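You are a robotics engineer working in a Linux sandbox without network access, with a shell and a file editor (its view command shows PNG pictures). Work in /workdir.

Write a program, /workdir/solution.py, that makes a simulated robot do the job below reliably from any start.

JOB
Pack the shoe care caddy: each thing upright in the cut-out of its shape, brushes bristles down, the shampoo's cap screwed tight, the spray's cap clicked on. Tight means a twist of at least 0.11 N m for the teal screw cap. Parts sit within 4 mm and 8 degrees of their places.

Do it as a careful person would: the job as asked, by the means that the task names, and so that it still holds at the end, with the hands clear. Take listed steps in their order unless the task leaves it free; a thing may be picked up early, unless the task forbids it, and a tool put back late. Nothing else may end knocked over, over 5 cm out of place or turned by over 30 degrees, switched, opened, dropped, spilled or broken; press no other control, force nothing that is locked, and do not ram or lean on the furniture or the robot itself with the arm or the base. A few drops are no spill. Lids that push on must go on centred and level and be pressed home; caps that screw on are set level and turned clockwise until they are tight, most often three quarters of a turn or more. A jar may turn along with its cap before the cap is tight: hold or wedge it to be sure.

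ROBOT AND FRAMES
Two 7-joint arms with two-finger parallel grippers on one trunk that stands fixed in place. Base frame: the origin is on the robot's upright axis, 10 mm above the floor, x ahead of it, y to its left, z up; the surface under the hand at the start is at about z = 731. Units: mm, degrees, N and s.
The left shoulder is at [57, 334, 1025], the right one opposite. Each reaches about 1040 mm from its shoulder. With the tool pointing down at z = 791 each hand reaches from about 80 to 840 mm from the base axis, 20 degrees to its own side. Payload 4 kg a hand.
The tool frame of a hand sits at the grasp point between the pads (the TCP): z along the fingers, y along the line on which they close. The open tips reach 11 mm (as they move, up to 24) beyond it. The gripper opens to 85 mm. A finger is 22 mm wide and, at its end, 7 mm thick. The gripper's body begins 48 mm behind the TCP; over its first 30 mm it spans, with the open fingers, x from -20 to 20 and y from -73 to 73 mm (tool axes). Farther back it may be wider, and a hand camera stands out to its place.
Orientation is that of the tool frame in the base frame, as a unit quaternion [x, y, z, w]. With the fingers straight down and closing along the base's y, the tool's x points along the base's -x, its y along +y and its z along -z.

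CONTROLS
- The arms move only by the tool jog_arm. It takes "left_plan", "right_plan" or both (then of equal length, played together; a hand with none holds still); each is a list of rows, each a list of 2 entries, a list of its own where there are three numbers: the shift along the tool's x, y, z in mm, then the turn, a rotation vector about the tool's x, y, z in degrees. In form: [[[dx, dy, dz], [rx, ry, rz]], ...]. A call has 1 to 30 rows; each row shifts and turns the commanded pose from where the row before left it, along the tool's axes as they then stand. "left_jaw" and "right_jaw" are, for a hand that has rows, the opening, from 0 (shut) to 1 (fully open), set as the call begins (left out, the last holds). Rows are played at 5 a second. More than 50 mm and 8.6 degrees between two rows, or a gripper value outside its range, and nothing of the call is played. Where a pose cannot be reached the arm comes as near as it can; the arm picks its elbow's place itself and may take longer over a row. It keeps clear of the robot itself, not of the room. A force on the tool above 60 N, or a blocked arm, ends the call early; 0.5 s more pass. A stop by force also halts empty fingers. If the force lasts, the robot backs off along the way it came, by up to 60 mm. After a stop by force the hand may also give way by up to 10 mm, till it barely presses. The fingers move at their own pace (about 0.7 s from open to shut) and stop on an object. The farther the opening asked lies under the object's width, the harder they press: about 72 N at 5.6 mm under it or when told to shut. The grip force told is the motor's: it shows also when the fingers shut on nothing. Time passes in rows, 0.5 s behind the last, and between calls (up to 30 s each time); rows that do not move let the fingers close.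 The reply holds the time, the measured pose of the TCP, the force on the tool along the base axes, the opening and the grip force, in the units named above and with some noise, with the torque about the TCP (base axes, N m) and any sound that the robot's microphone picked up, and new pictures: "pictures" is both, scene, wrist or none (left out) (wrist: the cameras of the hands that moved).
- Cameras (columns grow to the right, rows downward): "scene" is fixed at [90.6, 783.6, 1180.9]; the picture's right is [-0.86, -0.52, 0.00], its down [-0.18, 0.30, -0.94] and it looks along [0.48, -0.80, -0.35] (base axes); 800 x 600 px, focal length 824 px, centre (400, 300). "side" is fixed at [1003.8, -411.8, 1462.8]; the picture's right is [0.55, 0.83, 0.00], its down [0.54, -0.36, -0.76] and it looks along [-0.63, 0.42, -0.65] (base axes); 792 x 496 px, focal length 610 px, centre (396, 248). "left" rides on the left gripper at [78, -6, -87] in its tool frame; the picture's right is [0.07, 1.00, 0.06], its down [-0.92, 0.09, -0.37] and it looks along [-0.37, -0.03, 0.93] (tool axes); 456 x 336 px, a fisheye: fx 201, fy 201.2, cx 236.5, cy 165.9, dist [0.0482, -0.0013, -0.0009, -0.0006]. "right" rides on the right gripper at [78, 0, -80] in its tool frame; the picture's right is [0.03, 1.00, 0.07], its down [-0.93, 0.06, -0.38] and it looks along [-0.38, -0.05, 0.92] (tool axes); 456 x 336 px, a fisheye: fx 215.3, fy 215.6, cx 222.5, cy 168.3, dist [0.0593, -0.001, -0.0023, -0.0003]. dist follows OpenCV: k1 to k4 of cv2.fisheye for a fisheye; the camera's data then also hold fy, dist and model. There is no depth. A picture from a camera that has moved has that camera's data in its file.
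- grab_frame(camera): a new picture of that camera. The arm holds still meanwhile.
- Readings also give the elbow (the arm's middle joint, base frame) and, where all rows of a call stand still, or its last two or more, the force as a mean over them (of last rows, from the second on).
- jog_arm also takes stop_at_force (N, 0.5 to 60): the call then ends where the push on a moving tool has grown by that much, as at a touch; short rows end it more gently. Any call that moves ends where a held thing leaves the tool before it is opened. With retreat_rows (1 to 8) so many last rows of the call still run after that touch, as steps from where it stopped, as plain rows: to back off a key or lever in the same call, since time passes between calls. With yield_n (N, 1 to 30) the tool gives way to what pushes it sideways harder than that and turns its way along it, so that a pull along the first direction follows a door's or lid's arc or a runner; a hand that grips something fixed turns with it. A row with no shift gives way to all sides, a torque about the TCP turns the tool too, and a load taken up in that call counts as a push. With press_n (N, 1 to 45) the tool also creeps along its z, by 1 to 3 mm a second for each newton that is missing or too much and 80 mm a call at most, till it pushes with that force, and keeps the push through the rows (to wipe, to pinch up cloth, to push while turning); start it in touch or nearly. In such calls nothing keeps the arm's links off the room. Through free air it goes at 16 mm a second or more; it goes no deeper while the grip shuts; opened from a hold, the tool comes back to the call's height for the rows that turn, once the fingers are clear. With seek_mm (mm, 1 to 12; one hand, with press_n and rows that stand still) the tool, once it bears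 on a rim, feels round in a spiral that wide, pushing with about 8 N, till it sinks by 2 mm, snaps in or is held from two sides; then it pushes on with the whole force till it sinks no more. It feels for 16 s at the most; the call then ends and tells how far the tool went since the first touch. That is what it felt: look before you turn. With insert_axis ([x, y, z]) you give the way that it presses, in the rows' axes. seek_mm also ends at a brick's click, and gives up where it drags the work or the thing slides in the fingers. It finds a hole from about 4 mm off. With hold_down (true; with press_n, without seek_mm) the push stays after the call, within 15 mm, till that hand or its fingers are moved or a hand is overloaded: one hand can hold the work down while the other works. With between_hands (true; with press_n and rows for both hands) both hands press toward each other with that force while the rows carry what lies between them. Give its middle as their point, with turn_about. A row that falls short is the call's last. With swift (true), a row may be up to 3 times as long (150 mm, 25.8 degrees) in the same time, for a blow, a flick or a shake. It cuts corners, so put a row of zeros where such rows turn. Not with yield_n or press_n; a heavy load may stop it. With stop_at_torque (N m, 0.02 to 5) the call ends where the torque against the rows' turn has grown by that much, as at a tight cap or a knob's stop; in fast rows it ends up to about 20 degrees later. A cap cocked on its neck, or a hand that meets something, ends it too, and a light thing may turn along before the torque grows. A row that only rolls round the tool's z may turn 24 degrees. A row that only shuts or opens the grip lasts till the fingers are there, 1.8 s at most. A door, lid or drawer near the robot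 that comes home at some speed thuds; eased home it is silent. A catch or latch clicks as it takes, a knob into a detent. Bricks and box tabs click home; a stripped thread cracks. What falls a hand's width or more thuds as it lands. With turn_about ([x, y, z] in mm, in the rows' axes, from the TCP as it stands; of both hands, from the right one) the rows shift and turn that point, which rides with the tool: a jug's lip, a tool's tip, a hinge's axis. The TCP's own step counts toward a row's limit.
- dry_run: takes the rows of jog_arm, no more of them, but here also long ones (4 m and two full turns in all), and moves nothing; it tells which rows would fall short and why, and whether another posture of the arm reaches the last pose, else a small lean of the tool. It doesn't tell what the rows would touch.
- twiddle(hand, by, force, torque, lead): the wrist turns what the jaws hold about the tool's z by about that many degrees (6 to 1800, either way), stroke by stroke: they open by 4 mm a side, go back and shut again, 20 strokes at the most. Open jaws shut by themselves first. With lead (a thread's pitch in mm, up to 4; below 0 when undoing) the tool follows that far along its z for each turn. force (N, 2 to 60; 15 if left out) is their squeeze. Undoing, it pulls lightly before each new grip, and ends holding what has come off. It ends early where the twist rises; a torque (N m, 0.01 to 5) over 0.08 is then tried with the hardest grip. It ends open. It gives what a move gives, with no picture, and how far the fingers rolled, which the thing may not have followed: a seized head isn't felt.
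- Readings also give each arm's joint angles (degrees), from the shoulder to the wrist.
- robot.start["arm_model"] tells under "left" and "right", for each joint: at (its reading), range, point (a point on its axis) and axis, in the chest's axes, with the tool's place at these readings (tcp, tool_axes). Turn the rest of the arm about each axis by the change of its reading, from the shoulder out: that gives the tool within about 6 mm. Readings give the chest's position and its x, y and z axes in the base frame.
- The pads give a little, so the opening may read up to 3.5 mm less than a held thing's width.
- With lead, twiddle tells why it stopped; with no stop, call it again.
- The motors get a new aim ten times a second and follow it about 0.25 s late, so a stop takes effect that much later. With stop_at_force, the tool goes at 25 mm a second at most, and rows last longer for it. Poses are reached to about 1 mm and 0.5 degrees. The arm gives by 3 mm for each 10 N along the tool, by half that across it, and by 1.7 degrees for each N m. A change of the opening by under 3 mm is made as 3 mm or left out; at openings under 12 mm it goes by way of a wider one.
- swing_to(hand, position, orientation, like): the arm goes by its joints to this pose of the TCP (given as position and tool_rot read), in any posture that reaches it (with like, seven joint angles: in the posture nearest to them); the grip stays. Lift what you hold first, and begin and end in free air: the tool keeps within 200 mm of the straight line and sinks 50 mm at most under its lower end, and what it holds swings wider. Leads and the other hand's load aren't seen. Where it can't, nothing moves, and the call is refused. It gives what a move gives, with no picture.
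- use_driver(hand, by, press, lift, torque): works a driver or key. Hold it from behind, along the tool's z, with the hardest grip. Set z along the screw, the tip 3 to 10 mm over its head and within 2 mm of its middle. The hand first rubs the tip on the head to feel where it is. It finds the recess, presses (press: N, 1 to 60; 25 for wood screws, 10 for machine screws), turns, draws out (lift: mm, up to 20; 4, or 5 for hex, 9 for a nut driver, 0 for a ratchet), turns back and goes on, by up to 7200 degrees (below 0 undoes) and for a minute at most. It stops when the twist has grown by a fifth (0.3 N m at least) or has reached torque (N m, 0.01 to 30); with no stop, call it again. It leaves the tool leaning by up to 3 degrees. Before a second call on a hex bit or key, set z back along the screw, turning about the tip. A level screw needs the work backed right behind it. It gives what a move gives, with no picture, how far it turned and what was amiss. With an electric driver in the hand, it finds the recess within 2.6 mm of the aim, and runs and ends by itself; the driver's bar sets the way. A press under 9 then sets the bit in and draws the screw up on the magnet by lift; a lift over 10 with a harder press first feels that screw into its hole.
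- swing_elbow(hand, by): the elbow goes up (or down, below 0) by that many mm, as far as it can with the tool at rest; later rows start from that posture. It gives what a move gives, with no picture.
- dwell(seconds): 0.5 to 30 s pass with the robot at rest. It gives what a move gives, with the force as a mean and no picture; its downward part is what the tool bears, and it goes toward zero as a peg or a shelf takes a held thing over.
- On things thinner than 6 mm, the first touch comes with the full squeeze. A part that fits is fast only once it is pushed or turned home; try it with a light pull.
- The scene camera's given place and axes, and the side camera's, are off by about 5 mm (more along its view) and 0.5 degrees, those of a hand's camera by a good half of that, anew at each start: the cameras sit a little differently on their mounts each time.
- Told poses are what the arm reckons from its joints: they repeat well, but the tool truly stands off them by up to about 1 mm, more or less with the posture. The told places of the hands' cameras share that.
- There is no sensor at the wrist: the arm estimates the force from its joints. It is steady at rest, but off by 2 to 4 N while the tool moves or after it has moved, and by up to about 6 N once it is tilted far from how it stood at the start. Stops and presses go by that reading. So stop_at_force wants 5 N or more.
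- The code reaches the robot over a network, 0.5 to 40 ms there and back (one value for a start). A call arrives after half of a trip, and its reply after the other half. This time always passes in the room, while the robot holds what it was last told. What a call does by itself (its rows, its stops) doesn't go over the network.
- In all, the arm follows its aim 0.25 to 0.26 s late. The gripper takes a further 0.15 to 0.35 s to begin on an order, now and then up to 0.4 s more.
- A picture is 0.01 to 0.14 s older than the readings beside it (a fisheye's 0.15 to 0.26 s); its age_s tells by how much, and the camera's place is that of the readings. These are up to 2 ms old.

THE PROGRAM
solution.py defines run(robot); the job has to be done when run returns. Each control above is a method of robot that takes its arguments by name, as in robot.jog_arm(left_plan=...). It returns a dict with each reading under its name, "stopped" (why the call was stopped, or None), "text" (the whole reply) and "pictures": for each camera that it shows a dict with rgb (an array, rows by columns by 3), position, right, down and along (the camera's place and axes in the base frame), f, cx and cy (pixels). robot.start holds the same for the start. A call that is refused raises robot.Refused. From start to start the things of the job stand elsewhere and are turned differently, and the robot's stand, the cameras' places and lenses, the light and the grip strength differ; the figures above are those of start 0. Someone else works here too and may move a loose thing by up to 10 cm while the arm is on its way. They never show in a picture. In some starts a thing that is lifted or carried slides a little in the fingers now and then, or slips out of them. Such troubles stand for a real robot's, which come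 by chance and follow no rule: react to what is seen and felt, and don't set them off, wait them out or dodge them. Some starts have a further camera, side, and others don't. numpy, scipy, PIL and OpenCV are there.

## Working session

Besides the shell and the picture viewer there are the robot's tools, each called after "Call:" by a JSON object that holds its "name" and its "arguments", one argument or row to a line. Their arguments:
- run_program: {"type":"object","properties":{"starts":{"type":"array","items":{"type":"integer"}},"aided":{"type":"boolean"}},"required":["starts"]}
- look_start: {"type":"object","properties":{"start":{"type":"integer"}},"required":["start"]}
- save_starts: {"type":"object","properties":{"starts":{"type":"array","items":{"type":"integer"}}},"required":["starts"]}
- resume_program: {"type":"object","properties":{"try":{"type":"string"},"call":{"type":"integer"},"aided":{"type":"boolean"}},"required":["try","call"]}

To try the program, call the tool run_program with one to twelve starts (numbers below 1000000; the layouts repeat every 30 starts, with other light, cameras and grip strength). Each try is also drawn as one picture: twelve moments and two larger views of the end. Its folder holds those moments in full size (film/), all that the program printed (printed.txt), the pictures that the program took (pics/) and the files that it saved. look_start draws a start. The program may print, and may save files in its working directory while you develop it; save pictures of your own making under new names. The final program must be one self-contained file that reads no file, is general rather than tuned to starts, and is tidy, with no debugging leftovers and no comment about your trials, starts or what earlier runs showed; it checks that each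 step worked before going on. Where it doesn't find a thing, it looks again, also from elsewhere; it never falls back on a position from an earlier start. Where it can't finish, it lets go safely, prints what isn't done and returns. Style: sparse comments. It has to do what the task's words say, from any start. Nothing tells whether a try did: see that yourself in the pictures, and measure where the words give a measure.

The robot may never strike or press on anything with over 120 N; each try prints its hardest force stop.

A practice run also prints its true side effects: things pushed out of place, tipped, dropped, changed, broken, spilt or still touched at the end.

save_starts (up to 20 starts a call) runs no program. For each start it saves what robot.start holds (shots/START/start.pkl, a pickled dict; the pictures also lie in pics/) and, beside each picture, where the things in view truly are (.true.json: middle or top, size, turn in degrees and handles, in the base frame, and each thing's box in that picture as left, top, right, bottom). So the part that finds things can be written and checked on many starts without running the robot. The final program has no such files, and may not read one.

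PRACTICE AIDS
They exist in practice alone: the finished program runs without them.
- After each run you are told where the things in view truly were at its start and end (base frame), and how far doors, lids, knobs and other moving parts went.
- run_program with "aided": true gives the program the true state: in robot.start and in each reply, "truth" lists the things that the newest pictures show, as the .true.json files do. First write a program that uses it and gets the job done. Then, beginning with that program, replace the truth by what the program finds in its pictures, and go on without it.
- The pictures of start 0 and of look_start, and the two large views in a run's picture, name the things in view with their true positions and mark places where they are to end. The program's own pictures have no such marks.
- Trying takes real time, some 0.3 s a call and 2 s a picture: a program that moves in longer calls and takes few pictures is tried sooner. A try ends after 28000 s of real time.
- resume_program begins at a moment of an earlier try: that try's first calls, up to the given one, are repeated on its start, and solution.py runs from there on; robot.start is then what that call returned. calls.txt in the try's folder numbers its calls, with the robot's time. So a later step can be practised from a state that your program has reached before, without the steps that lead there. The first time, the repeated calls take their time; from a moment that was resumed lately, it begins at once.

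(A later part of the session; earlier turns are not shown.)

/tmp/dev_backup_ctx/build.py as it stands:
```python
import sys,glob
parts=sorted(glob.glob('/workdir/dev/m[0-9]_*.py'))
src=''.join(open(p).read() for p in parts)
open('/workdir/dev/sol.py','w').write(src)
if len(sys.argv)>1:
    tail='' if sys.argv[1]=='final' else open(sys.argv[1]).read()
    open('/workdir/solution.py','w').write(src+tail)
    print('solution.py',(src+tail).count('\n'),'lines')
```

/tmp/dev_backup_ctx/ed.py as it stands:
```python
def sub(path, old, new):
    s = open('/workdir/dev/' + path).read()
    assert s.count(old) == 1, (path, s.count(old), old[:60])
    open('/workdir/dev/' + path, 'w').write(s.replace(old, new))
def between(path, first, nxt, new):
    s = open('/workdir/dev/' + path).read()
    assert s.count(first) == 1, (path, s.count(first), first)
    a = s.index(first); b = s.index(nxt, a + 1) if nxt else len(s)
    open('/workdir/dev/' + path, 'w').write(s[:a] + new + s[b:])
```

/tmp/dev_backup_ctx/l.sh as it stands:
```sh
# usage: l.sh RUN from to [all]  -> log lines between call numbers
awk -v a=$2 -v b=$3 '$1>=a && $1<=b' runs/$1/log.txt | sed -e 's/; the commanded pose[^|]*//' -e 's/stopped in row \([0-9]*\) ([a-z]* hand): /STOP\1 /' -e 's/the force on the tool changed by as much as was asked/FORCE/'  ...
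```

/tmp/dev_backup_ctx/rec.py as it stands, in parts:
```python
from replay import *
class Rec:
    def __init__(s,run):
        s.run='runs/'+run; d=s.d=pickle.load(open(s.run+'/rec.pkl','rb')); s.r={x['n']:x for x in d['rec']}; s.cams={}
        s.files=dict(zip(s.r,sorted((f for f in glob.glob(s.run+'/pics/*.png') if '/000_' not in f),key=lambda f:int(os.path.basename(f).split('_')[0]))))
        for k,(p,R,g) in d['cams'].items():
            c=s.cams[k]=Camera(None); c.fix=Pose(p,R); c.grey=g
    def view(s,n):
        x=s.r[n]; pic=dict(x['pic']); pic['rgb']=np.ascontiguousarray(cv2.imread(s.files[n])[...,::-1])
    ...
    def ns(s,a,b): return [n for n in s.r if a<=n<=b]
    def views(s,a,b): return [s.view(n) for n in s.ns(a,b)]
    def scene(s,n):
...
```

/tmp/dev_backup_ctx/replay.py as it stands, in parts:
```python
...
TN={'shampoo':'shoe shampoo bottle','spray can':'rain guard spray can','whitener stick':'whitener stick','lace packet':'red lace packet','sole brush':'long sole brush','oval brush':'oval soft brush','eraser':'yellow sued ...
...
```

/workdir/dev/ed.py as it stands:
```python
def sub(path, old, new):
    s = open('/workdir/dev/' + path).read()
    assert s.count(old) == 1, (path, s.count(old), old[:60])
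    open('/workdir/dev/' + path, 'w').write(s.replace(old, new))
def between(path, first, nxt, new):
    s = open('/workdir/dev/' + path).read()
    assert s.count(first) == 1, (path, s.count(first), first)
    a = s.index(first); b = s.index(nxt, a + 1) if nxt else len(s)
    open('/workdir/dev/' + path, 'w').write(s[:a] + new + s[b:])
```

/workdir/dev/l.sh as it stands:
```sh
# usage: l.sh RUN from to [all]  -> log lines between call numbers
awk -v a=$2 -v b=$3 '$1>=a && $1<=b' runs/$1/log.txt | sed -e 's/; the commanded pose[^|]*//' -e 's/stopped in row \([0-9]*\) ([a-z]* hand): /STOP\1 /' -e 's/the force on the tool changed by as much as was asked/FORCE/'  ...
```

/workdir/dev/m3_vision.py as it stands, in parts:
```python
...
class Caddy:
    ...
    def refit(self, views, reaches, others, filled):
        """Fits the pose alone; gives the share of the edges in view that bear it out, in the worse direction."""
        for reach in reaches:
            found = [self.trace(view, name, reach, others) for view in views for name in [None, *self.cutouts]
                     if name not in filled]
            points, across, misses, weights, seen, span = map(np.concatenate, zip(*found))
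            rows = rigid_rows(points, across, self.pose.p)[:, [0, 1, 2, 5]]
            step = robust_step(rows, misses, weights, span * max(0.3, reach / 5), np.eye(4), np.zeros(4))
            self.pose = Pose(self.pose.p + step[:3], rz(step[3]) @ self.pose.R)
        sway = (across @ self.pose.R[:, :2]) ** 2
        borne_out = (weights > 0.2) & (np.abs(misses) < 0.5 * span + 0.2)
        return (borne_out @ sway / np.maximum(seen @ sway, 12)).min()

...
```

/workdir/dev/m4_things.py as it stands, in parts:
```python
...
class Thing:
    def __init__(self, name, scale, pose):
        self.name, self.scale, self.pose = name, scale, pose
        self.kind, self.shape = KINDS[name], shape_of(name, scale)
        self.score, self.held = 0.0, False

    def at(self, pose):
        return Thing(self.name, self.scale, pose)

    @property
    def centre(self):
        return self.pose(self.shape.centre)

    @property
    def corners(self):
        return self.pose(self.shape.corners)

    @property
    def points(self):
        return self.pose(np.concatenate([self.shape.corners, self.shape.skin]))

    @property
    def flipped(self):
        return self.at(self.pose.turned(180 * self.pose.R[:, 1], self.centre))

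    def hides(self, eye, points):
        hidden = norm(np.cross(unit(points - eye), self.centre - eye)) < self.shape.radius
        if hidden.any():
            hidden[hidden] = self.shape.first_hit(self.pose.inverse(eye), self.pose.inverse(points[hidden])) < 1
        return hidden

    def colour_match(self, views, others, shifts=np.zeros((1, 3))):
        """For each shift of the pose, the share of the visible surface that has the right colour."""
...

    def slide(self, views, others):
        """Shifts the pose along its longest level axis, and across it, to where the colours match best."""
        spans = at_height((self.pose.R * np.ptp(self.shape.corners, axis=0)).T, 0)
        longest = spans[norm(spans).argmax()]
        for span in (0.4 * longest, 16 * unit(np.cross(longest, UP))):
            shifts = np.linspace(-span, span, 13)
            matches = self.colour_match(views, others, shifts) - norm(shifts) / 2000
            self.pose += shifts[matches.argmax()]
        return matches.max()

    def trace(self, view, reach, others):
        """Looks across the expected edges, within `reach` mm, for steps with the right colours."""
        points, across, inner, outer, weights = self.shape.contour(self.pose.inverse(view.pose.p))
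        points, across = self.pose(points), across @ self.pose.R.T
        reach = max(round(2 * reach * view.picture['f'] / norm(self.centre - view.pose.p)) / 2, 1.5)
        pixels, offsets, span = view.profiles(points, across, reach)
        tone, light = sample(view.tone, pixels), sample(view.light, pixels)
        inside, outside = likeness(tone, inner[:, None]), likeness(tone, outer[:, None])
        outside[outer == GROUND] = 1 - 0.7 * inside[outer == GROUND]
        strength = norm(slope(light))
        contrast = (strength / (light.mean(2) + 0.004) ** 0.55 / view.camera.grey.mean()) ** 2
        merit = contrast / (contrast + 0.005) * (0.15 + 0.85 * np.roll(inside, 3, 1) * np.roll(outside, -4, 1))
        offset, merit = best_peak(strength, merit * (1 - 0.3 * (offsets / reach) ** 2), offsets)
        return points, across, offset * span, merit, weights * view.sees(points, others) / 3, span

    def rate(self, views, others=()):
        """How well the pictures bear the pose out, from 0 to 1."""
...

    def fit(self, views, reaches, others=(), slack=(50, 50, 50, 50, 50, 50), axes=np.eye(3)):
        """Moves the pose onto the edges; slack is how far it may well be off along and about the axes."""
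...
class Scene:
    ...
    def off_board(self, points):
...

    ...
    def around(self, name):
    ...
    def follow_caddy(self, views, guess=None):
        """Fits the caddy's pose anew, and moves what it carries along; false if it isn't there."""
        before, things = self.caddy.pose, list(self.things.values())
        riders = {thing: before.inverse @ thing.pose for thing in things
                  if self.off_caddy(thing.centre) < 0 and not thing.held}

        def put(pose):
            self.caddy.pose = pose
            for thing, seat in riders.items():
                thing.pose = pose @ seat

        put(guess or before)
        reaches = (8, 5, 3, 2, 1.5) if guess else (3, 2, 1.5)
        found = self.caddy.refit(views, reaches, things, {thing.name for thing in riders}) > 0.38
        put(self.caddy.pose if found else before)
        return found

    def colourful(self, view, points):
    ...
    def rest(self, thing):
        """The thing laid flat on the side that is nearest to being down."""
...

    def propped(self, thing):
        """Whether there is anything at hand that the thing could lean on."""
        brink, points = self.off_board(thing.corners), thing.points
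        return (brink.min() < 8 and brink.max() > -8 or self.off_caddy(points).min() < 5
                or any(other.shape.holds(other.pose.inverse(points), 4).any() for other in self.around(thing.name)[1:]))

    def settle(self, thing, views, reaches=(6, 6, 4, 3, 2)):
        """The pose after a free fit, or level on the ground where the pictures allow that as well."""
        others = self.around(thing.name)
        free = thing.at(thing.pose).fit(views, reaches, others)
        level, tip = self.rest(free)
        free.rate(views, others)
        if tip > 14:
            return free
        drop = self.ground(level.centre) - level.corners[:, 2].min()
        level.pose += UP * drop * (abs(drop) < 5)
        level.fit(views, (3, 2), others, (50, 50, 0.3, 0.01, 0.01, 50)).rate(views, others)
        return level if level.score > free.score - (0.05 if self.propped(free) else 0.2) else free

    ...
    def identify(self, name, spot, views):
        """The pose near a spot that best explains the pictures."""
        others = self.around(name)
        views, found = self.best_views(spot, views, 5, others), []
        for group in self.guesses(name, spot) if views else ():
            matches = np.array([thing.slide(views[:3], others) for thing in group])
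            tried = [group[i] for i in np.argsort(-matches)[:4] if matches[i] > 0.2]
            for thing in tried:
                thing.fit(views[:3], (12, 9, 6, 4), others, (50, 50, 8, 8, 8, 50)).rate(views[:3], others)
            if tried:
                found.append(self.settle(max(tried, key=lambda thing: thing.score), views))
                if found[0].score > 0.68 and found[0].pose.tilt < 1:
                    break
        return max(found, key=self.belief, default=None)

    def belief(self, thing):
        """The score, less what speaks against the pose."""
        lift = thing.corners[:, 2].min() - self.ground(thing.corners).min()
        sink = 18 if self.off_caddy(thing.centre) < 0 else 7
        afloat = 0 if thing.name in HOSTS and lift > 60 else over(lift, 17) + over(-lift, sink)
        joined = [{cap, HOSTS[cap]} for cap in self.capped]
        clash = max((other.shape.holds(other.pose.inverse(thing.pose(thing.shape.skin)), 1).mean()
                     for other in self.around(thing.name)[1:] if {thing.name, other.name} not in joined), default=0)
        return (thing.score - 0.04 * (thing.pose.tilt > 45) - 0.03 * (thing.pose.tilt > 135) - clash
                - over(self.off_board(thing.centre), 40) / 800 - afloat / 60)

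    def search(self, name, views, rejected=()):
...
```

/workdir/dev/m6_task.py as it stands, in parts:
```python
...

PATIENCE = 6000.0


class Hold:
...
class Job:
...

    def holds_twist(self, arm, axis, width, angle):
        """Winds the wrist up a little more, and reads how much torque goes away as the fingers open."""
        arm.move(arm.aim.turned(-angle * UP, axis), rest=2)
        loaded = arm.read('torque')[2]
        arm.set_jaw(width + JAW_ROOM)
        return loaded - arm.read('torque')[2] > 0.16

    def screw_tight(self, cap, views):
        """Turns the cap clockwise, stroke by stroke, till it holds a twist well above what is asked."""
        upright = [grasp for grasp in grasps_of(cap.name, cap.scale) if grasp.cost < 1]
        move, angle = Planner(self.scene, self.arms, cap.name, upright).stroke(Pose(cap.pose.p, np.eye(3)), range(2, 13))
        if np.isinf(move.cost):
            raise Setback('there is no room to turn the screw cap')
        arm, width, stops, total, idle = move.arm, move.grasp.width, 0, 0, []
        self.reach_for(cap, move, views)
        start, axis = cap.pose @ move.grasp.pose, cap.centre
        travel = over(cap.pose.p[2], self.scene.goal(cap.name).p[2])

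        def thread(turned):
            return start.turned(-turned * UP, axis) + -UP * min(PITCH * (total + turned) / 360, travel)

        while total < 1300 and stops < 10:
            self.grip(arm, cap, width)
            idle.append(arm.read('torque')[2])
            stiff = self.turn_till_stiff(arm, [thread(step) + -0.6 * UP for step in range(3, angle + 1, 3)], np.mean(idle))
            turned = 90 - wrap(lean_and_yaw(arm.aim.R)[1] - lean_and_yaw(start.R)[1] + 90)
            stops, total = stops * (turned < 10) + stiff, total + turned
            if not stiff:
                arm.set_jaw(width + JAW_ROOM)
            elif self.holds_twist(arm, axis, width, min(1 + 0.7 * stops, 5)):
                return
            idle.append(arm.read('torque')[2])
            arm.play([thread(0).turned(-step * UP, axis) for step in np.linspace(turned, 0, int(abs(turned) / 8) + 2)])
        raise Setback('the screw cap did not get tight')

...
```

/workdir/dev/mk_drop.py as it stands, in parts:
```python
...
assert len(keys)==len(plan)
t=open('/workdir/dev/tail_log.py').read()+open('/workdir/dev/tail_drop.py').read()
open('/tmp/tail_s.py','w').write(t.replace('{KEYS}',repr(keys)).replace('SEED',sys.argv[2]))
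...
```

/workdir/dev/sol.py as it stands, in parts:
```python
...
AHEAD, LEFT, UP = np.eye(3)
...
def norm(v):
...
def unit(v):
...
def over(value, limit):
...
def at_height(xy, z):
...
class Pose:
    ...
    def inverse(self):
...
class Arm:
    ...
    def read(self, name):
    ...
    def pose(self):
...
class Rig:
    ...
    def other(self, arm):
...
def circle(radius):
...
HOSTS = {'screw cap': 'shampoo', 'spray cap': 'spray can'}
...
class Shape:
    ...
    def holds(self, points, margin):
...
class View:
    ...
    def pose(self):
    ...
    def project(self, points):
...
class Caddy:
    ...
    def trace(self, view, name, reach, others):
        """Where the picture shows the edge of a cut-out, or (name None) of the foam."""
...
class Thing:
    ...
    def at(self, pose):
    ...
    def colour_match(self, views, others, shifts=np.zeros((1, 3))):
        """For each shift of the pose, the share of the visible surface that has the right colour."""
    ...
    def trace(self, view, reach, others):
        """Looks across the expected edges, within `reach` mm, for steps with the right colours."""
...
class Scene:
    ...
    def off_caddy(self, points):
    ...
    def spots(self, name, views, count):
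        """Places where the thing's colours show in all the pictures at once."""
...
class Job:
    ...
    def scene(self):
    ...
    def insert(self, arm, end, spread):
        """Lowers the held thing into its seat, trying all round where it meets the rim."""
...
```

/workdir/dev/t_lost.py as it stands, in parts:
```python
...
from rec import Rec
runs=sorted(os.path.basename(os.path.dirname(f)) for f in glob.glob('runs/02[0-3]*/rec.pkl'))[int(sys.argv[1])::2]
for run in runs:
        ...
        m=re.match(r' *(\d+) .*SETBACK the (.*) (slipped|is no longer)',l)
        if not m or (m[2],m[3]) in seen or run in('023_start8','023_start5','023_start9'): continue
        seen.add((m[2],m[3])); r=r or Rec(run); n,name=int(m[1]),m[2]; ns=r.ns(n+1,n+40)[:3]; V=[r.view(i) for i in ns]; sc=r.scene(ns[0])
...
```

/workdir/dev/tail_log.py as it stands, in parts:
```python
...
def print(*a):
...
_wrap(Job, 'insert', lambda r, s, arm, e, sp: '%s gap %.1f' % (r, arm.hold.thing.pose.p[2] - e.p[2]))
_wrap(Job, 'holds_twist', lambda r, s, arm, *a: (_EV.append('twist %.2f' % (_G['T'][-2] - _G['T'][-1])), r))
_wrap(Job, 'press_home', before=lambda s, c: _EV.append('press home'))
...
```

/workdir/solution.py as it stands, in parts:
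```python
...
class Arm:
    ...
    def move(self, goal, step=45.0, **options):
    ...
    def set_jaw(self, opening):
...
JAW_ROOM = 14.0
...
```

```bash
cd /workdir; sh dev/l.sh 025_start23 424 680 | grep -v "refit\|STOP\|track" | cut -c1-190 | head -40; echo; sh dev/l.sh 025_start23 770 870 | grep -v "STOP\|track" | cut -c1-190 | head -40; cat runs/02[45]_*/log.txt | grep "< refit" | awk '{print $5}' | sort -n | awk '$1<0.56' | tr '\n' ' '
```

```text
 424 845.3 ! SETBACK the spray can slipped out of the fingers
 424 845.3 > advance === spray can
 430 856.3 < examine spray can at [679. -42.7 803.5] tilt 0 sc 0.42 | err [-0. -1.7 -8.5] tilt 0 yaw 0.0 belief 0.36 goal miss [-33.7 48. 24.2]
 430 856.3 > sweep left
 442 877.4 > sweep right
 460 915.9 < examine spray can at [489.2 242.4 767.4] tilt 0 sc 0.12 | err [-189.8 283.4 -44.6] tilt 0 yaw 0.0 belief 0.12 
 460 915.9 > sweep left
 471 933.2 > sweep right
 487 969.0 < examine spray can at [ 777.1 -308.1 767.4] tilt 0 sc 0.10 | err [ 98.1 -267.1 -44.6] tilt 0 yaw 0.0 belief 0.10 
 487 969.0 > sweep left
 499 988.0 > sweep right
 517 1028.8 < examine spray can at [485.9 64.3 767.4] tilt 0 sc 0.09 | err [-193.1 105.3 -44.6] tilt 0 yaw 0.0 belief 0.09 
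 526 1054.7 < examine spray can at [ 708. -107.7 777.2] tilt 44 sc 0.11 | err [ 29. -66.7 -34.8] tilt 0 yaw 0.0 belief 0.03 goal miss [-75.5 -10.1 14. ]
 526 1054.7 > reach_for right cost 2.0 w 38.7 grasp [-4. 0. 88.] lean 15/15 end [726. -8. 722.]
 537 1069.5 < follow False [0. 0. 0.] [0. 0. 0.] err [-0. -1.3 -8.9] tilt 0 yaw 0.0
 540 1075.6 < lower spray can gap -8.7 off [-0.39 -1.07]
 540 1075.6 < insert True gap -8.7
 542 1078.4 > advance === spray can
 548 1095.8 < examine spray can at [725.8 -9.8 771.5] tilt 0 sc 0.52 | err [-0.2 -2.8 -7.5] tilt 0 yaw 0.0 belief 0.47 goal miss [-2.2 0.5 -7.4]
 548 1095.8 > reach_for right cost 2.1 w 38.7 grasp [-4. 0. 88.] lean 15/15 end [726. -8. 723.]
 559 1111.4 < follow False [0. 0. 0.] [0. 0. 0.] err [-0.1 -1.8 -7.4] tilt 0 yaw 0.0
 562 1116.3 < lower spray can gap 5.0 off [ 0.22 -1.16]
 562 1116.3 < insert True gap 5.0
 564 1119.0 > advance === spray can
 570 1134.0 < examine spray can at [725.9 -28. 792.3] tilt 0 sc 0.39 | err [ 1.9 -6. 7.3] tilt 16 yaw 0.0 belief 0.39 goal miss [-20.5 0.6 13.5]
 570 1134.0 > sweep left
 582 1157.0 > sweep right
 600 1195.5 < examine spray can at [488.9 250.1 767.4] tilt 0 sc 0.12 | err [-235.1 272.1 -17.6] tilt 16 yaw 0.0 belief 0.12 
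 600 1195.5 > sweep left
 611 1212.9 > sweep right
 628 1250.8 < examine spray can at [ 762.4 -323.1 767.4] tilt 0 sc 0.07 | err [ 38.4 -301.1 -17.6] tilt 16 yaw 0.0 belief 0.07 
 628 1250.8 > sweep left
 640 1271.4 > sweep right
 655 1302.3 < examine spray can at [723.3 -10. 786. ] tilt 32 sc 0.42 | err [-0.7 12. 1. ] tilt 16 yaw 0.0 belief 0.42 goal miss [27.7 3. 16. ]
 655 1302.3 > sweep left
 666 1322.5 > sweep right

 770 1469.4 < insert False gap 10.5
 770 1469.4 ! SETBACK the spray can did not go into its place
 772 1472.2 < follow False [0. 0. 0.] [0. 0. 0.] err [-4.7 -8. -5.1] tilt 15 yaw 0.0
 775 1476.0 < lower spray can gap -2.5 off [ 0.69 -0.35]
 777 1478.6 > advance === spray can
 784 1493.3 < examine spray can at [ 737.2 -212.5 767.6] tilt 0 sc 0.67 | err [ 0.2 -0.5 0.6] tilt 0 yaw 0.0 belief 0.67 
 784 1493.3 > reach_for right cost 3.7 w 38.7 grasp [-5. 0. 92.] lean 15/15 end [726. -7. 722.]
 795 1505.7 < follow False [0. 0. 0.] [0. 0. 0.] err [-0.1 0.4 0.3] tilt 0 yaw 0.0
 795 1505.7 < refit 0.82 n 1 [675.11 -26.75 735.62] yaw 91.30
 798 1510.9 < lower spray can gap 1.3 off [-0.16 -0.49]
 798 1510.9 < insert True gap 1.3
 800 1513.5 > advance === spray can
 806 1529.5 < refit 0.83 n 3 [676.21 -26.26 736.21] yaw 91.21
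 806 1529.5 < examine spray can at [726.3 -8.1 779.1] tilt 0 sc 0.64 | err [ 0.3 -0.1 0.1] tilt 0 yaw 0.0 belief 0.64 goal miss [-0.6 0.2 0.2]
 806 1529.5 > advance === spray cap
 813 1546.4 < examine spray cap at [ 474.8 -146.5 725.2] tilt 0 sc 0.85 | err [ 0.8 0.5 -0.8] tilt 0 yaw 0.0 belief 0.85 
 813 1546.4 > reach_for right cost 2.0 w 38.1 grasp [-4. 0. 32.] lean 15/15 end [726. -8. 812.]
 828 1563.2 ! SETBACK the spray cap slipped out of the fingers
 830 1565.2 > advance === spray cap
 839 1589.1 < refit 0.94 n 3 [676.03 -26.34 736.5 ] yaw 91.13
 848 1614.5 < examine spray cap at [699.6 -42.8 756. ] tilt 90 sc 0.69 | err [-0.4 0.2 0. ] tilt 90 yaw 0.0 belief 0.65 goal miss [-32.6 13.2 -55.8]
 848 1614.5 > reach_for left cost 17.4 w 38.1 grasp [-17. 0. 34.] lean 47/45 end [726. -8. 812.]
 860 1639.1 < follow False [0. 0. 0.] [0. 0. 0.] err [ 0.1 0.7 -0.5] tilt 180 yaw 0.0
 860 1639.1 < refit 0.17 n 1 [676.15 -24.67 735.06] yaw 91.11
 862 1640.1 < refit 0.24 n 1 [677.16 -26.46 735.49] yaw 90.91
 862 1640.1 < recover_caddy (None, np.False_)
 862 1640.1 ! SETBACK the spray cap could not be brought over its place
 864 1644.0 < follow False [0. 0. 0.] [0. 0. 0.] err [ 0.1 1. -0.1] tilt 179 yaw 0.0
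 867 1647.7 < lower spray cap gap 0.0 off [ 0.78 -0.42]
 869 1650.7 > advance === spray cap
0.00 0.00 0.00 0.01 0.03 0.04 0.10 0.17 0.24 0.45 0.47 0.53 
```

```bash
cd /workdir; export OMP_NUM_THREADS=1 OPENBLAS_NUM_THREADS=1; cat > /tmp/g.py <<'EOF'
import sys,copy; sys.path.insert(0,'/workdir/dev')
from show import *
ims=[]
for run,n in (('025_start23',860),('025_start23',862),('021_start8',525)):
    r=Rec(run); sc=r.scene(n); v=r.view(n); held=r.r[n]['hold'] and r.r[n]['hold'][0]
    filled={t.name for t in sc.things.values() if sc.off_caddy(t.centre)<0 and t.name!=held}
    cad=sc.caddy
    found=[cad.trace(v,name,1.5,list(sc.things.values())) for name in [None,*cad.cutouts] if name not in filled]
    points, across, misses, weights, seen, span = map(np.concatenate, zip(*found))
    sway=(across@cad.pose.R[:,:2])**2; ok=(weights>0.2)&(np.abs(misses)<0.5*span+0.2)
    print(seen@sway, ok@sway, (weights>0.2)@sway)
    im=np.ascontiguousarray(v.picture['rgb'][...,::-1])
    for px,o in zip(v.project(points[seen]),ok[seen]): cv2.circle(im,tuple(px.round().astype(int).tolist()),1,(0,255,0) if o else (0,0,255),-1)
    ims.append(im)
cv2.imwrite('/tmp/s.png',np.hstack(ims))
EOF
python /tmp/g.py
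```

```text
[ 2.22 48.39] [ 0.   33.42] [ 2.   48.39]
[ 3.13 61.  ] [ 2.35 13.5 ] [ 3.13 55.87]
[ 4.49 71.98] [ 2.22 30.27] [ 4.49 71.98]
```

View /tmp/s.png

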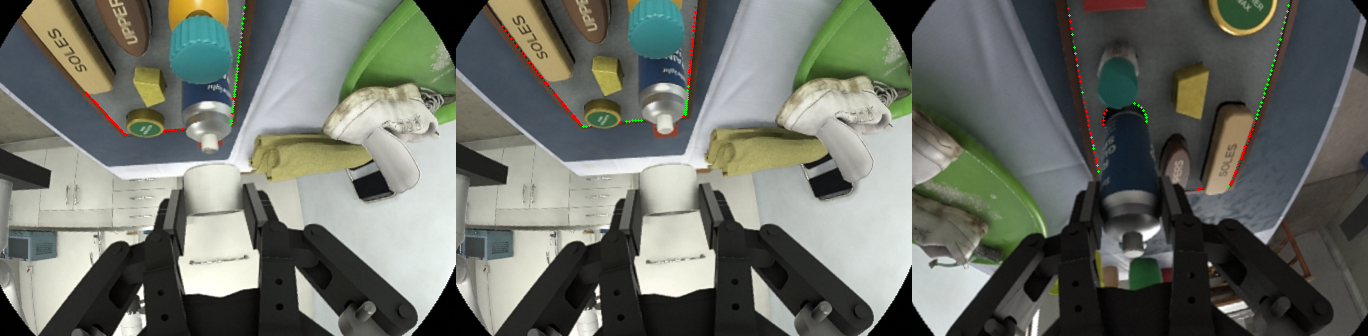

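```bash
cd /workdir/dev; export OMP_NUM_THREADS=1 OPENBLAS_NUM_THREADS=1; python - <<'EOF'
from ed import *
sub('m3_vision.py',"return (borne_out @ sway / np.maximum(seen @ sway, 12)).min()","return ((borne_out @ sway + 5) / (seen @ sway + 10)).min()")
sub('m4_things.py','''        found = self.caddy.refit(views, reaches, things, {thing.name for thing in riders}) > 0.38
        put(self.caddy.pose if found else before)
        return found
''','''        share = self.caddy.refit(views, reaches, things, {thing.name for thing in riders})
        put(self.caddy.pose if share > 0.55 else before)
        return share > (0.55 if guess else 0.36)
''')
sub('m4_things.py','''    def slide(self, views, others):
        """Shifts the pose along its longest level axis, and across it, to where the colours match best."""
''','''    def slide(self, views, others, raised):
        """Shifts the pose along its longest level axis, across it, and up if it may be raised, to match the colours."""
''')
sub('m4_things.py',"for span in (0.4 * longest, 16 * unit(np.cross(longest, UP))):","for span in (0.4 * longest, 16 * unit(np.cross(longest, UP)), 24 * UP)[:2 + raised]:")
sub('m4_things.py',"thing.slide(views[:3], others) for","thing.slide(views[:3], others, self.off_caddy(spot) < 0) for")
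between('m4_things.py','    def propped(self, thing):','    def settle(','''    def touches_another(self, thing):
        points = thing.points
        return any(other.shape.holds(other.pose.inverse(points), 4).any() for other in self.around(thing.name)[1:])

    def propped(self, thing):
        """Whether there is anything at hand that the thing could lean on."""
        brink = self.off_board(thing.corners)
        return brink.min() < 8 and brink.max() > -8 or self.off_caddy(thing.points).min() < 5 or self.touches_another(thing)

''')
sub('m4_things.py',"afloat = 0 if thing.name in HOSTS and lift > 60 else over(lift, 17) + over(-lift, sink)","afloat = 0 if lift > 17 and self.touches_another(thing) else over(lift, 17) + over(-lift, sink)")
sub('t_lost.py',"02[0-3]*","02[0-5]*")
sub('t_lost.py',"'023_start9')","'023_start9','024_start5','024_start8')")
EOF
cd ..; (python dev/t_lost.py 0 > /tmp/a.txt & python dev/t_lost.py 1 > /tmp/b.txt; wait); sort /tmp/a.txt /tmp/b.txt > /tmp/lost2.txt; python dev/build.py; (python dev/t_lost.py 0 > /tmp/a.txt & python dev/t_lost.py 1 > /tmp/b.txt; wait); sort /tmp/a.txt /tmp/b.txt > /tmp/lost3.txt; paste -d'\n' /tmp/lost2.txt /tmp/lost3.txt | python -c "
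import sys,re
L=sys.stdin.read().split('\n')[:-1]
for a,b in zip(L[::2],L[1::2]):
    e=[float(re.search(r'err +([\d.]+)',x)[1]) if 'err' in x else 999 for x in (a,b)]
    if max(e)>2.5: print(a[:110]); print(' '*53,b[54:110])
print(len(L)//2)"
```

```text
021_start8     82 oval brush     moved   62 tilt   0 | err 443.2 tilt  88 sc 0.45 bel 0.41 6.0s
                                                       err 284.3 tilt  90 sc 0.46 bel 0.42 6.7s
022_start22   468 spray can      moved  207 tilt  90 | err 299.6 tilt  90 sc 0.24 bel 0.20 3.4s
                                                       err 299.6 tilt  90 sc 0.24 bel 0.20 3.6s
022_start24   437 spray cap      moved   28 tilt 137 | err   2.6 tilt  43 sc 0.74 bel 0.73 0.9s
                                                       err   2.6 tilt  43 sc 0.74 bel 0.73 1.0s
023_start22   493 spray can      moved  301 tilt  90 | err 403.3 tilt  90 sc 0.21 bel 0.17 3.9s
                                                       err 403.3 tilt  90 sc 0.21 bel 0.17 3.9s
024_start10   619 spray cap      moved   66 tilt 180 | err   2.6 tilt   3 sc 0.73 bel 0.73 3.2s
                                                       err   2.0 tilt   0 sc 0.66 bel 0.66 5.6s
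024_start22   442 spray can      moved  209 tilt  90 | err 316.7 tilt  90 sc 0.22 bel 0.17 3.7s
                                                       err 316.7 tilt  90 sc 0.22 bel 0.17 3.7s
024_start6    514 spray cap      moved  349 tilt  90 | err 604.0 tilt   0 sc 0.47 bel 0.47 4.5s
                                                       err 604.0 tilt   0 sc 0.47 bel 0.47 5.0s
024_start7    450 spray cap      moved 1322 tilt  90 | err 1327.2 tilt  90 sc 0.63 bel 0.59 4.0s
                                                       err 1327.2 tilt  90 sc 0.63 bel 0.59 4.6s
025_start19   619 spray can      moved  199 tilt  90 | err 116.9 tilt  90 sc 0.20 bel 0.16 3.6s
                                                       err 116.9 tilt  90 sc 0.20 bel 0.16 4.0s
025_start22   425 spray can      moved   60 tilt   0 | err  52.6 tilt  45 sc 0.28 bel 0.19 4.1s
                                                       err  25.7 tilt 180 sc 0.57 bel 0.38 4.4s
025_start23   424 spray can      moved   20 tilt   0 | err  27.1 tilt   0 sc 0.29 bel 0.25 2.9s
                                                       err   6.8 tilt   0 sc 0.39 bel 0.39 3.1s
025_start25   179 sole brush     moved   95 tilt  90 | err   9.1 tilt  53 sc 0.57 bel 0.53 7.5s
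                                                       err   9.1 tilt  53 sc 0.57 bel 0.53 7.8s
025_start6    546 spray cap      moved   71 tilt 143 | err 452.2 tilt  90 sc 0.52 bel 0.48 4.3s
                                                       err   2.4 tilt  36 sc 0.70 bel 0.70 1.0s
75
```

```bash
cd /workdir; export OMP_NUM_THREADS=1 OPENBLAS_NUM_THREADS=1; (python dev/t_refit.py 020_start18 020_start21 020_start24 020_start7 020_start9 021_start27 > /tmp/a.txt &  python dev/t_refit.py 021_start8 021_start11 021_start28 023_start16 025_start17 023_start5 > /tmp/b.txt; wait); cat /tmp/a.txt /tmp/b.txt
```

```text
020_start18 23 good [(0.54, 424), (0.67, 228), (0.68, 293), (0.7, 372)] med 0.76 max (0.92, 305) | shifted [0.24, 0.31, 0.4]
020_start21 23 good [(0.53, 398), (0.61, 380), (0.64, 73), (0.64, 311)] med 0.82 max (0.89, 299) | shifted [0.23, 0.23, 0.33]
020_start24 23 good [(0.74, 246), (0.79, 371), (0.8, 183), (0.81, 77)] med 0.89 max (0.96, 215) | shifted [0.22, 0.22, 0.39]
020_start7 23 good [(0.66, 210), (0.74, 168), (0.76, 375), (0.77, 63)] med 0.82 max (0.92, 310) | shifted [0.23, 0.25, 0.39]
020_start9 24 good [(0.59, 124), (0.59, 150), (0.65, 105), (0.7, 325)] med 0.81 max (0.96, 234) | shifted [0.23, 0.27, 0.29]
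021_start27 23 good [(0.44, 469), (0.64, 140), (0.65, 357), (0.72, 338)] med 0.84 max (0.92, 522) | shifted [0.22, 0.24, 0.33]
021_start8 23 good [(0.52, 525), (0.74, 594), (0.79, 622), (0.83, 425)] med 0.9 max (0.98, 215) | shifted [0.27, 0.28, 0.5]
021_start11 24 good [(0.52, 289), (0.66, 323), (0.68, 506), (0.78, 343)] med 0.895 max (0.96, 291) | shifted [0.22, 0.23, 0.33]
021_start28 15 good [(0.54, 124), (0.67, 160), (0.67, 333), (0.69, 179)] med 0.8 max (0.9, 305) | shifted [0.15, 0.18, 0.19]
023_start16 25 good [(0.56, 418), (0.67, 444), (0.69, 424), (0.8, 106)] med 0.87 max (0.93, 288) | shifted [0.26, 0.31, 0.48]
025_start17 24 good [(0.7, 446), (0.71, 237), (0.71, 543), (0.77, 278)] med 0.91 max (0.98, 75) | shifted [0.29, 0.34, 0.37]
023_start5 25 good [(0.05, 119), (0.05, 168), (0.05, 194), (0.05, 220)] med 0.09 max (0.16, 629) | shifted [0.17, 0.18, 0.18]
```

```bash
cd /workdir; export OMP_NUM_THREADS=1 OPENBLAS_NUM_THREADS=1; cat > /tmp/g.py <<'EOF'
import sys,copy; sys.path.insert(0,'/workdir/dev')
from show import *
for run,n in (('025_start23',424),('025_start23',542),('025_start23',564),('025_start22',425)):
    r=Rec(run); ns=r.ns(n+1,n+30)[:3]; V=[r.view(i) for i in ns]; sc=r.scene(ns[0]); name='spray can'; T=np.array(r.r[ns[-1]]['truth'][TN[name]]['centre'],float)
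    th=Thing(name,sc.scale,Pose(np.zeros(3),np.eye(3))); th.pose+=T-th.centre
    print(run,n,[(s-T).round() for s in sc.spots(name,V,3)], 'lead',(sc.things[name].centre-T).round())
    print('  ',' '.join('%d:%.0f/%.2f'%(dz,norm((t:=sc.settle(th.at(th.pose+dz*UP),V)).centre-T),t.score) for dz in range(-16,17,4)))
    print('  ',th.colour_match(V,sc.around(name),np.arange(-48,25,8)[:,None]*UP).round(2))
    t=sc.search(name,V); print('  search',(t.centre-T).round(1),t.score)
EOF
python /tmp/g.py
```

```text
025_start23 424 [array([  4.,  -3., -24.]), array([-170.,    3.,  -92.]), array([-149.,   50.,  -92.])] lead [ -1.   1. -20.]
   -16:10/0.41 -12:9/0.41 -8:7/0.43 -4:1/0.58 0:1/0.58 4:1/0.58 8:8/0.47 12:8/0.47 16:14/0.33
   [0.19 0.24 0.31 0.37 0.51 0.62 0.69 0.66 0.55 0.47]
  search [ 6.6 -1.   1.1] 0.3893642734516141
025_start23 542 [array([  8.,   2., -34.]), array([-373.,  233.,  -27.]), array([-180.,  -15.,  -15.])] lead [-1. -2. -8.]
   -16:11/0.47 -12:9/0.50 -8:4/0.54 -4:1/0.63 0:1/0.63 4:1/0.63 8:7/0.50 12:8/0.50 16:11/0.45
   [0.27 0.32 0.38 0.44 0.57 0.67 0.74 0.7  0.63 0.55]
  search [ 0.4 -0.5 -0. ] 0.629678171938301
025_start23 564 [array([  9.,  -1., -31.]), array([-179.,  150.,  -21.]), array([-215.,  -16.,  -65.])] lead [ 2. 13. -1.]
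   -16:15/0.30 -12:14/0.30 -8:8/0.31 -4:3/0.33 0:8/0.37 4:8/0.37 8:7/0.40 12:8/0.37 16:15/0.35
   [0.27 0.29 0.3  0.38 0.44 0.49 0.55 0.56 0.57 0.57]
  search [ 1.8 -5.9  7.7] 0.3966782906153939
025_start22 425 [array([ -3.,   2., -63.]), array([   0., -192., -128.]), array([  12., -139.,  -86.])] lead [ -2.   5. -59.]
   -16:9/0.45 -12:8/0.47 -8:5/0.50 -4:0/0.69 0:0/0.69 4:0/0.69 8:6/0.48 12:7/0.48 16:15/0.35
   [0.23 0.28 0.38 0.48 0.63 0.75 0.86 0.7  0.53 0.42]
  search [ -0.3   0.1 -25.7] 0.5693326790766734
```

```bash
cd /workdir/dev; export OMP_NUM_THREADS=1 OPENBLAS_NUM_THREADS=1; python - <<'EOF'
from ed import *
between('m4_things.py','    def slide(self, views, others, raised):','    def trace(self, view, reach, others):','''    @property
    def leeway(self):
        """How far a first guess may be off: along its longest level axis, across it, and in height."""
        spans = at_height((self.pose.R * np.ptp(self.shape.corners, axis=0)).T, 0)
        longest = spans[norm(spans).argmax()]
        return 0.4 * longest, 16 * unit(np.cross(longest, UP)), 30 * UP

    def slide(self, views, others, spans):
        """Shifts the pose by up to each of the spans, either way, to where the colours match best."""
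        for span in spans:
            shifts = np.linspace(-span, span, 13)
            matches = self.colour_match(views, others, shifts) - norm(shifts) / 2000
            self.pose += shifts[matches.argmax()]
        return matches.max()

''')
sub('m4_things.py',"thing.slide(views[:3], others, self.off_caddy(spot) < 0) for","thing.slide(views[:3], others, thing.leeway[:freedom]) for")
sub('m4_things.py','''        others = self.around(name)
        views, found = self.best''','''        others, freedom = self.around(name), 3 if self.off_caddy(spot) < 0 else 2
        views, found = self.best''')
sub('m4_things.py','''        level, tip = self.rest(free)
        free.rate(views, others)
''','''        if free.rate(views, others) < 0.6:
            # Rings that lie close together along a thing's axis are easily taken for each other.
            shifted = thing.at(free.pose)
            shifted.slide(views, others, [18 * free.pose.R[:, 2]])
            if shifted.fit(views, reaches, others).rate(views, others) > free.score:
                free = shifted
        level, tip = self.rest(free)
''')
EOF
cd ..; python dev/build.py; python /tmp/g.py | grep -v "^   \["; (python dev/t_lost.py 0 > /tmp/a.txt & python dev/t_lost.py 1 > /tmp/b.txt; wait); sort /tmp/a.txt /tmp/b.txt > /tmp/lost4.txt; paste -d'\n' /tmp/lost3.txt /tmp/lost4.txt | python -c "
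import sys,re
L=sys.stdin.read().split('\n')[:-1]
for a,b in zip(L[::2],L[1::2]):
    e=[float(re.search(r'err +([\d.]+)',x)[1]) if 'err' in x else 999 for x in (a,b)]
    if max(e)>2.5 and e[0]!=e[1]: print(a[:110]); print(' '*53,b[54:110])
print(len(L)//2)"
```

```text
025_start23 424 [array([  4.,  -3., -24.]), array([-170.,    3.,  -92.]), array([-149.,   50.,  -92.])] lead [ -1.   1. -20.]
   -16:1/0.58 -12:1/0.58 -8:1/0.58 -4:1/0.58 0:1/0.58 4:1/0.58 8:1/0.58 12:1/0.58 16:1/0.58
  search [ 3.9 -0.8  4. ] 0.41885590903643344
025_start23 542 [array([  8.,   2., -34.]), array([-373.,  233.,  -27.]), array([-180.,  -15.,  -15.])] lead [-1. -2. -8.]
   -16:1/0.63 -12:1/0.63 -8:1/0.63 -4:1/0.63 0:1/0.63 4:1/0.63 8:1/0.63 12:1/0.63 16:1/0.63
  search [ 0.4 -0.5 -0. ] 0.6310675361285104
025_start23 564 [array([  9.,  -1., -31.]), array([-179.,  150.,  -21.]), array([-215.,  -16.,  -65.])] lead [ 2. 13. -1.]
   -16:8/0.37 -12:8/0.37 -8:8/0.37 -4:8/0.37 0:8/0.35 4:8/0.37 8:8/0.40 12:8/0.37 16:17/0.36
  search [ 1.3 -6.   7.7] 0.39202767922983833
025_start22 425 [array([ -3.,   2., -63.]), array([   0., -192., -128.]), array([  12., -139.,  -86.])] lead [ -2.   5. -59.]
   -16:0/0.68 -12:0/0.69 -8:0/0.69 -4:0/0.69 0:0/0.69 4:0/0.69 8:0/0.69 12:0/0.69 16:0/0.69
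  search [ -0.3   0.1 -25.7] 0.5714535449134456
021_start8     82 oval brush     moved   62 tilt   0 | err 284.3 tilt  90 sc 0.46 bel 0.42 6.7s
                                                       err 284.0 tilt 134 sc 0.50 bel 0.46 6.7s
024_start22   442 spray can      moved  209 tilt  90 | err 316.7 tilt  90 sc 0.22 bel 0.17 3.7s
                                                       err 322.9 tilt  90 sc 0.21 bel 0.17 4.6s
025_start19   619 spray can      moved  199 tilt  90 | err 116.9 tilt  90 sc 0.20 bel 0.16 4.0s
                                                       err 117.2 tilt  90 sc 0.20 bel 0.16 5.0s
025_start23   424 spray can      moved   20 tilt   0 | err   6.8 tilt   0 sc 0.39 bel 0.39 3.1s
                                                       err   5.6 tilt   0 sc 0.42 bel 0.30 3.6s
75
```

```bash
cd /workdir; export OMP_NUM_THREADS=1 OPENBLAS_NUM_THREADS=1; (timeout 560 python dev/t_find.py "['020_start13','020_start15','020_start18','020_start20','020_start21','020_start24','021_start11','021_start29']" 0 > /tmp/a.txt 2>&1 & timeout 560 python dev/t_find.py "['025_start6','025_start12','025_start17','025_start19','025_start23','025_start26','024_start7','024_start10']" 0 > /tmp/b.txt 2>&1; wait); cat /tmp/a.txt /tmp/b.txt
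```

```text
020_start13 laet 88/50  shoo 75/24  whck 60/18#1 sosh 79/38  erer 86/49  wain 75/51#1 ovsh 73/49  scap 81/ 0  span 65/16#2 spap 82/25 
020_start15 laet 83/55  shoo 63/21  whck 57/23  sosh 76/36  erer 83/44  wain 71/48#2 ovsh 75/42  scap 71/ 0  span 62/16  spap 81/40 
020_start18 laet 76/19  shoo 64/21  whck 44/18#1 sosh 77/37  erer 83/40  wain 62/39#1 ovsh 73/42  scap 73/ 0  span 60/17  spap 69/35 
020_start20 laet 81/17  shoo 68/20  whck 64/19#1 sosh 74/50  erer 65/46#3 wain 75/48  ovsh 69/41  scap 68/ 0  span 65/32  spap 79/28 
020_start21 laet 86/44  shoo 73/14#1 whck 64/24  sosh 72/32  erer 84/38  wain 69/44#1 ovsh 60/38#1 scap 73/ 0  span 60/42  spap 79/24 
020_start24 laet 85/51  shoo 71/16  whck 60/18  sosh 72/36  erer 87/45  wain 66/52#3 ovsh 71/44  scap 76/ 0  span 57/32  spap 84/24 
021_start11 laet 85/ 6  shoo 73/23  whck 52/17#1 sosh 70/37  erer 82/47  wain 67/51  ovsh 63/40  scap 82/ 0  span 65/21  spap 79/22 
021_start29 laet 63/25  shoo 75/22  whck 67/20  sosh 74/35  erer 79/46  wain 74/50#2 ovsh 81/49  scap 72/ 0  span 63/25  spap 81/44 
025_start6  laet 74/12  shoo 72/29#1 whck 65/26  sosh 79/37  erer 81/43  wain 70/47#1 ovsh 64/40#1 scap 65/ 0  span 60/17  spap 77/24 
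025_start12 laet 83/45  shoo 69/27  whck 60/28  sosh 72/34  erer 81/39  wain 62/49#1 ovsh 58/46  scap 73/ 0  span 63/40  spap 77/24 
025_start17 laet 86/46  shoo 76/20  whck 69/21  sosh 77/44  erer 85/42  wain 69/41#1 ovsh 81/40  scap 77/ 0  span 65/21  spap 86/28 
025_start19 laet 84/51  shoo 60/26#1 whck 47/26#1 sosh 79/40  erer 84/42  wain 62/46  ovsh 45/41#2 scap 78/ 0  span 43/22  spap 80/42 
025_start23 laet 64/43  shoo 70/16  whck 68/15  sosh 74/35  erer 66/42  wain 77/48#1 ovsh 68/26  scap 66/ 0  span 65/24  spap 80/37 
025_start26 laet 77/25  shoo 68/23  whck 55/22#1 sosh 73/32  erer 78/39  wain 61/45  ovsh 68/37  scap 78/ 0  span 60/19  spap 74/35 
024_start7  laet 84/38  shoo 70/18  whck 56/23  sosh 77/39  erer 79/36  wain 72/52#1 ovsh 61/36  scap 74/ 0  span 64/13  spap 80/21 
024_start10 laet 85/46  shoo 74/19#1 whck 55/31  sosh 76/39  erer 83/43  wain 61/49#1 ovsh 77/42  scap 69/ 0  span 66/20  spap 79/39 
```

```bash
cd /workdir; cat runs/*/log.txt | grep -o "heard: [a-z ]*" | sort | uniq -c; cat runs/02*/printed.txt | grep -o "twist [0-9.]*" | awk '$2>0.16{print $2}' | sort -n | tr '\n' ' '; echo; grep -B26 -A1 "holds_twist (None, np.True_)" runs/025_start23/log.txt | sed 's/| q.*//; s/stopped in row/STOP/; s/(right hand).*//; s/(left hand).*//' | cut -c1-190
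```

```text
     45 heard: snap 
      9 heard: snap stopped in row 
      6 heard: thud 
      2 heard: thud stopped in row 
0.18 0.19 0.19 0.20 0.21 0.22 0.22 0.23 0.25 0.26 0.27 0.28 0.30 0.30 0.31 0.31 0.31 0.36 0.38 0.38 0.39 0.39 0.41 0.43 0.43 0.43 0.44 0.44 0.44 0.45 0.50 0.50 0.51 0.52 0.52 0.53 0.54 0.55 0.57 0.62 0.64 0.64 0.66 0.76 0.78 0.80 0.80 0.89 
 373  746.7 .   jog_a l 3 {} [720.1  65.4 838.2] yaw 159.9 [ -5. -14.] F [ 2.1 -0.3  1.7] T [0.16 0.37 0.18] w 25.2 36.8 
 374  748.0 .   jog_a l 2 {'left_jaw': 0.45} [720.1  65.4 838.2] yaw 159.9 [ -5. -14.] F [ 1.9 -0.4  1.4] T [0.13 0.37 0.15] w 38.1 0.0 
 374  748.0 < holds_twist (None, np.False_)
 375  751.9 .   jog_a l 17 {} [721.5  62.6 837.6] yaw -135.0 [ 10. -11.] F [ 0.8 -0.1  1.3] T [0.13 0.1  0.12] w 38.1 0.0 
 376  753.4 .   jog_a l 2 {'left_jaw': 0.21} [721.5  62.7 837.8] yaw -135.2 [ 10. -11.] F [ 1.  -0.4  1.1] T [0.19 0.1  0.14] w 25.2 36.4 
 377  756.9 .   jog_a l 15 {'stop_at_torque': 0.15} [720.8  64.4 837.2] yaw -179.9 [  0. -15.] F [-0.4 -0.8  1. ] T [ 0.27 -0.08  0.14] w 25.2 36.7 
 378  760.5 .   jog_a l 15 {'stop_at_torque': 0.15} [721.4  66.9 836.9] yaw 135.0 [-11. -11.] F [ 0.5 -0.7  0.7] T [ 0.06 -0.04  0.07] w 25.2 37.0 
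 379  763.7 !   jog_a l 15 {'stop_at_torque': 0.22} [722.7  68.8 836.6] yaw 110.5 [-14.  -5.] F [-0.9 -1.8  0.3] T [ 0.23 -0.28  0.22] w 25.2 37.0 STOP 10 
 380  764.8 .   jog_a l 3 {} [722.4  68.6 836.6] yaw 108.7 [-14.  -5.] F [-2.2 -0.9  0.9] T [ 0.16 -0.27  0.15] w 25.2 37.1 
 381  766.1 .   jog_a l 2 {'left_jaw': 0.45} [722.4  68.6 836.6] yaw 108.7 [-14.  -5.] F [-2.2 -0.7  0.4] T [ 0.14 -0.28  0.14] w 38.1 0.1 
 381  766.1 < holds_twist (None, np.False_)
 382  772.6 .   jog_a l 30 {} [721.   60.9 837.5] yaw -138.7 [ 10. -11.] F [ 0.2 -1.1 -0.1] T [ 0.09 -0.01 -0.01] w 38.1 0.1 
 383  773.3 .   jog_a l 1 {} [721.   61.4 836.5] yaw -134.9 [ 11. -11.] F [ 0.5 -0.4 -0.3] T [-0.04 -0.1   0.03] w 38.1 0.1 
 384  774.6 .   jog_a l 2 {'left_jaw': 0.21} [721.   61.5 836.5] yaw -134.9 [ 11. -11.] F [-0.2  0.  -0.3] T [-0.11 -0.18  0.01] w 25.2 37.0 
 385  778.1 .   jog_a l 15 {'stop_at_torque': 0.28} [719.9  63.9 836.2] yaw -180.0 [  0. -15.] F [ 1.2 -0.8  1.5] T [0.24 0.07 0.12] w 25.2 36.7 
 386  782.0 .   jog_a l 15 {'stop_at_torque': 0.17} [721.2  67.2 835.7] yaw 135.0 [-11. -11.] F [-0.1  0.   2.5] T [-0.07  0.02  0.09] w 25.2 37.3 
 387  787.3 !   jog_a l 15 {'stop_at_torque': 0.2} [724.   69.  835.1] yaw 92.5 [-15.  -0.] F [-0.6 -1.   1.4] T [ 0.3  -0.28  0.21] w 25.2 36.8 STOP 15 
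 388  788.4 .   jog_a l 3 {} [724.1  69.  835.1] yaw 91.3 [-15.  -0.] F [ 0.1 -0.3  1.2] T [ 0.27 -0.11  0.32] w 25.2 37.5 
 389  789.7 .   jog_a l 2 {'left_jaw': 0.45} [724.1  69.  835. ] yaw 90.7 [-15.   0.] F [-1.4 -0.8  1.2] T [ 0.38 -0.32  0.24] w 38.1 0.0 
 389  789.7 < holds_twist (None, np.False_)
 390  796.2 .   jog_a l 30 {} [720.   62.5 836. ] yaw -154.4 [  6. -14.] F [ 0.  -1.1  0.2] T [0.24 0.01 0.03] w 38.1 0.0 
 391  797.7 .   jog_a l 5 {} [721.2  62.  836.1] yaw -134.9 [ 11. -11.] F [-0.1 -1.1  1.2] T [0.02 0.02 0.15] w 38.1 0.1 
 392  799.5 .   jog_a l 2 {'left_jaw': 0.21} [721.3  62.  836.1] yaw -134.9 [ 11. -11.] F [-0.3 -1.3  0.7] T [ 0.03 -0.03  0.15] w 24.9 28.1 
 393  800.3 !   jog_a l 15 {'stop_at_torque': 0.16} [721.3  62.  836.1] yaw -135.0 [ 11. -11.] F [ 0.  -0.5 -0.8] T [0.   0.05 0.15] w 24.9 27.8 STOP 2 
 394  801.4 .   jog_a l 3 {} [721.2  62.3 836.2] yaw -135.9 [ 10. -11.] F [ 1.1 -2.8  0.2] T [0.1  0.07 1.02] w 24.9 29.0 
 395  802.7 .   jog_a l 2 {'left_jaw': 0.45} [721.1  62.3 836.2] yaw -137.4 [ 10. -11.] F [ 0.  -1.7  0.4] T [0.15 0.13 0.13] w 38.7 0.1 
 395  802.7 < holds_twist (None, np.True_)
 395  802.7 > advance === screw cap
```

```bash
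cd /workdir/dev; export OMP_NUM_THREADS=1 OPENBLAS_NUM_THREADS=1; python - <<'EOF'
from ed import *
sub('m6_task.py',"    def holds_twist(self, arm, axis, width, angle):","    def measure_twist(self, arm, axis, width, angle):")
sub('m6_task.py',"return loaded - arm.read('torque')[2] > 0.16","return loaded - arm.read('torque')[2]")
sub('m6_task.py',"""        arm, width, stops, total, idle = move.arm, move.grasp.width, 0, 0, []
""","""        arm, width, stops, total, idle, twists = move.arm, move.grasp.width, 0, 0, [], [0]
""")
sub('m6_task.py',"""            if not stiff:
                arm.set_jaw(width + JAW_ROOM)
            elif self.holds_twist(arm, axis, width, min(1 + 0.7 * stops, 5)):
                return
""","""            if stiff:
                twists.append(self.measure_twist(arm, axis, width, min(1 + 0.7 * stops, 5)))
                if twists[-1] > TIGHT + 0.14 or min(twists[-2:]) > TIGHT + 0.04:
                    return
            else:
                arm.set_jaw(width + JAW_ROOM)
""")
sub('m6_task.py',"PATIENCE = 6000.0\n","PATIENCE = 6000.0\nTIGHT = 0.11\n")
sub('tail_log.py',"'holds_twist'","'measure_twist'")
EOF
cd ..; python dev/build.py final; python - <<'EOF'
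import ast,re,builtins
src=open('/workdir/solution.py').read(); t=ast.parse(src)
names=[n.id for n in ast.walk(t) if isinstance(n,ast.Name) and isinstance(n.ctx,ast.Load)]+[n.attr for n in ast.walk(t) if isinstance(n,ast.Attribute) and isinstance(n.ctx,ast.Load)]
used=set(names)
defs=[n.name for n in ast.walk(t) if isinstance(n,(ast.FunctionDef,ast.ClassDef))]+[n.id for n in ast.walk(t) if isinstance(n,ast.Name) and isinstance(n.ctx,ast.Store)]+[a.asname or a.name for n in ast.walk(t) if isinstance(n,(ast.Import,ast.ImportFrom)) for a in n.names]+[n.attr for n in ast.walk(t) if isinstance(n,ast.Attribute) and isinstance(n.ctx,ast.Store)]+[n.arg for n in ast.walk(t) if isinstance(n,ast.arg)]
print('unused',sorted(set(defs)-used))
print('undefined',sorted({n.id for n in ast.walk(t) if isinstance(n,ast.Name)}-set(defs)-set(dir(builtins))))
for f in ast.walk(t):
    if isinstance(f,ast.FunctionDef):
        st={n.id for n in ast.walk(f) if isinstance(n,ast.Name) and isinstance(n.ctx,ast.Store)}|{a.arg for a in f.args.args}; ld={n.id for n in ast.walk(f) if isinstance(n,ast.Name) and isinstance(n.ctx,ast.Load)}
        if st-ld-{'_','self'}: print('local',f.name,st-ld-{'_','self'})
print([(i+1,len(l)) for i,l in enumerate(src.split('\n')) if len(l)>120])
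EOF
```

```text
solution.py 2086 lines
unused ['_', '__add__', '__call__', '__init__', '__matmul__']
undefined ['trouble']
[(773, 123), (911, 125), (1107, 124), (1276, 121), (1434, 125), (1800, 122), (1960, 121), (1974, 123), (2076, 121)]
```

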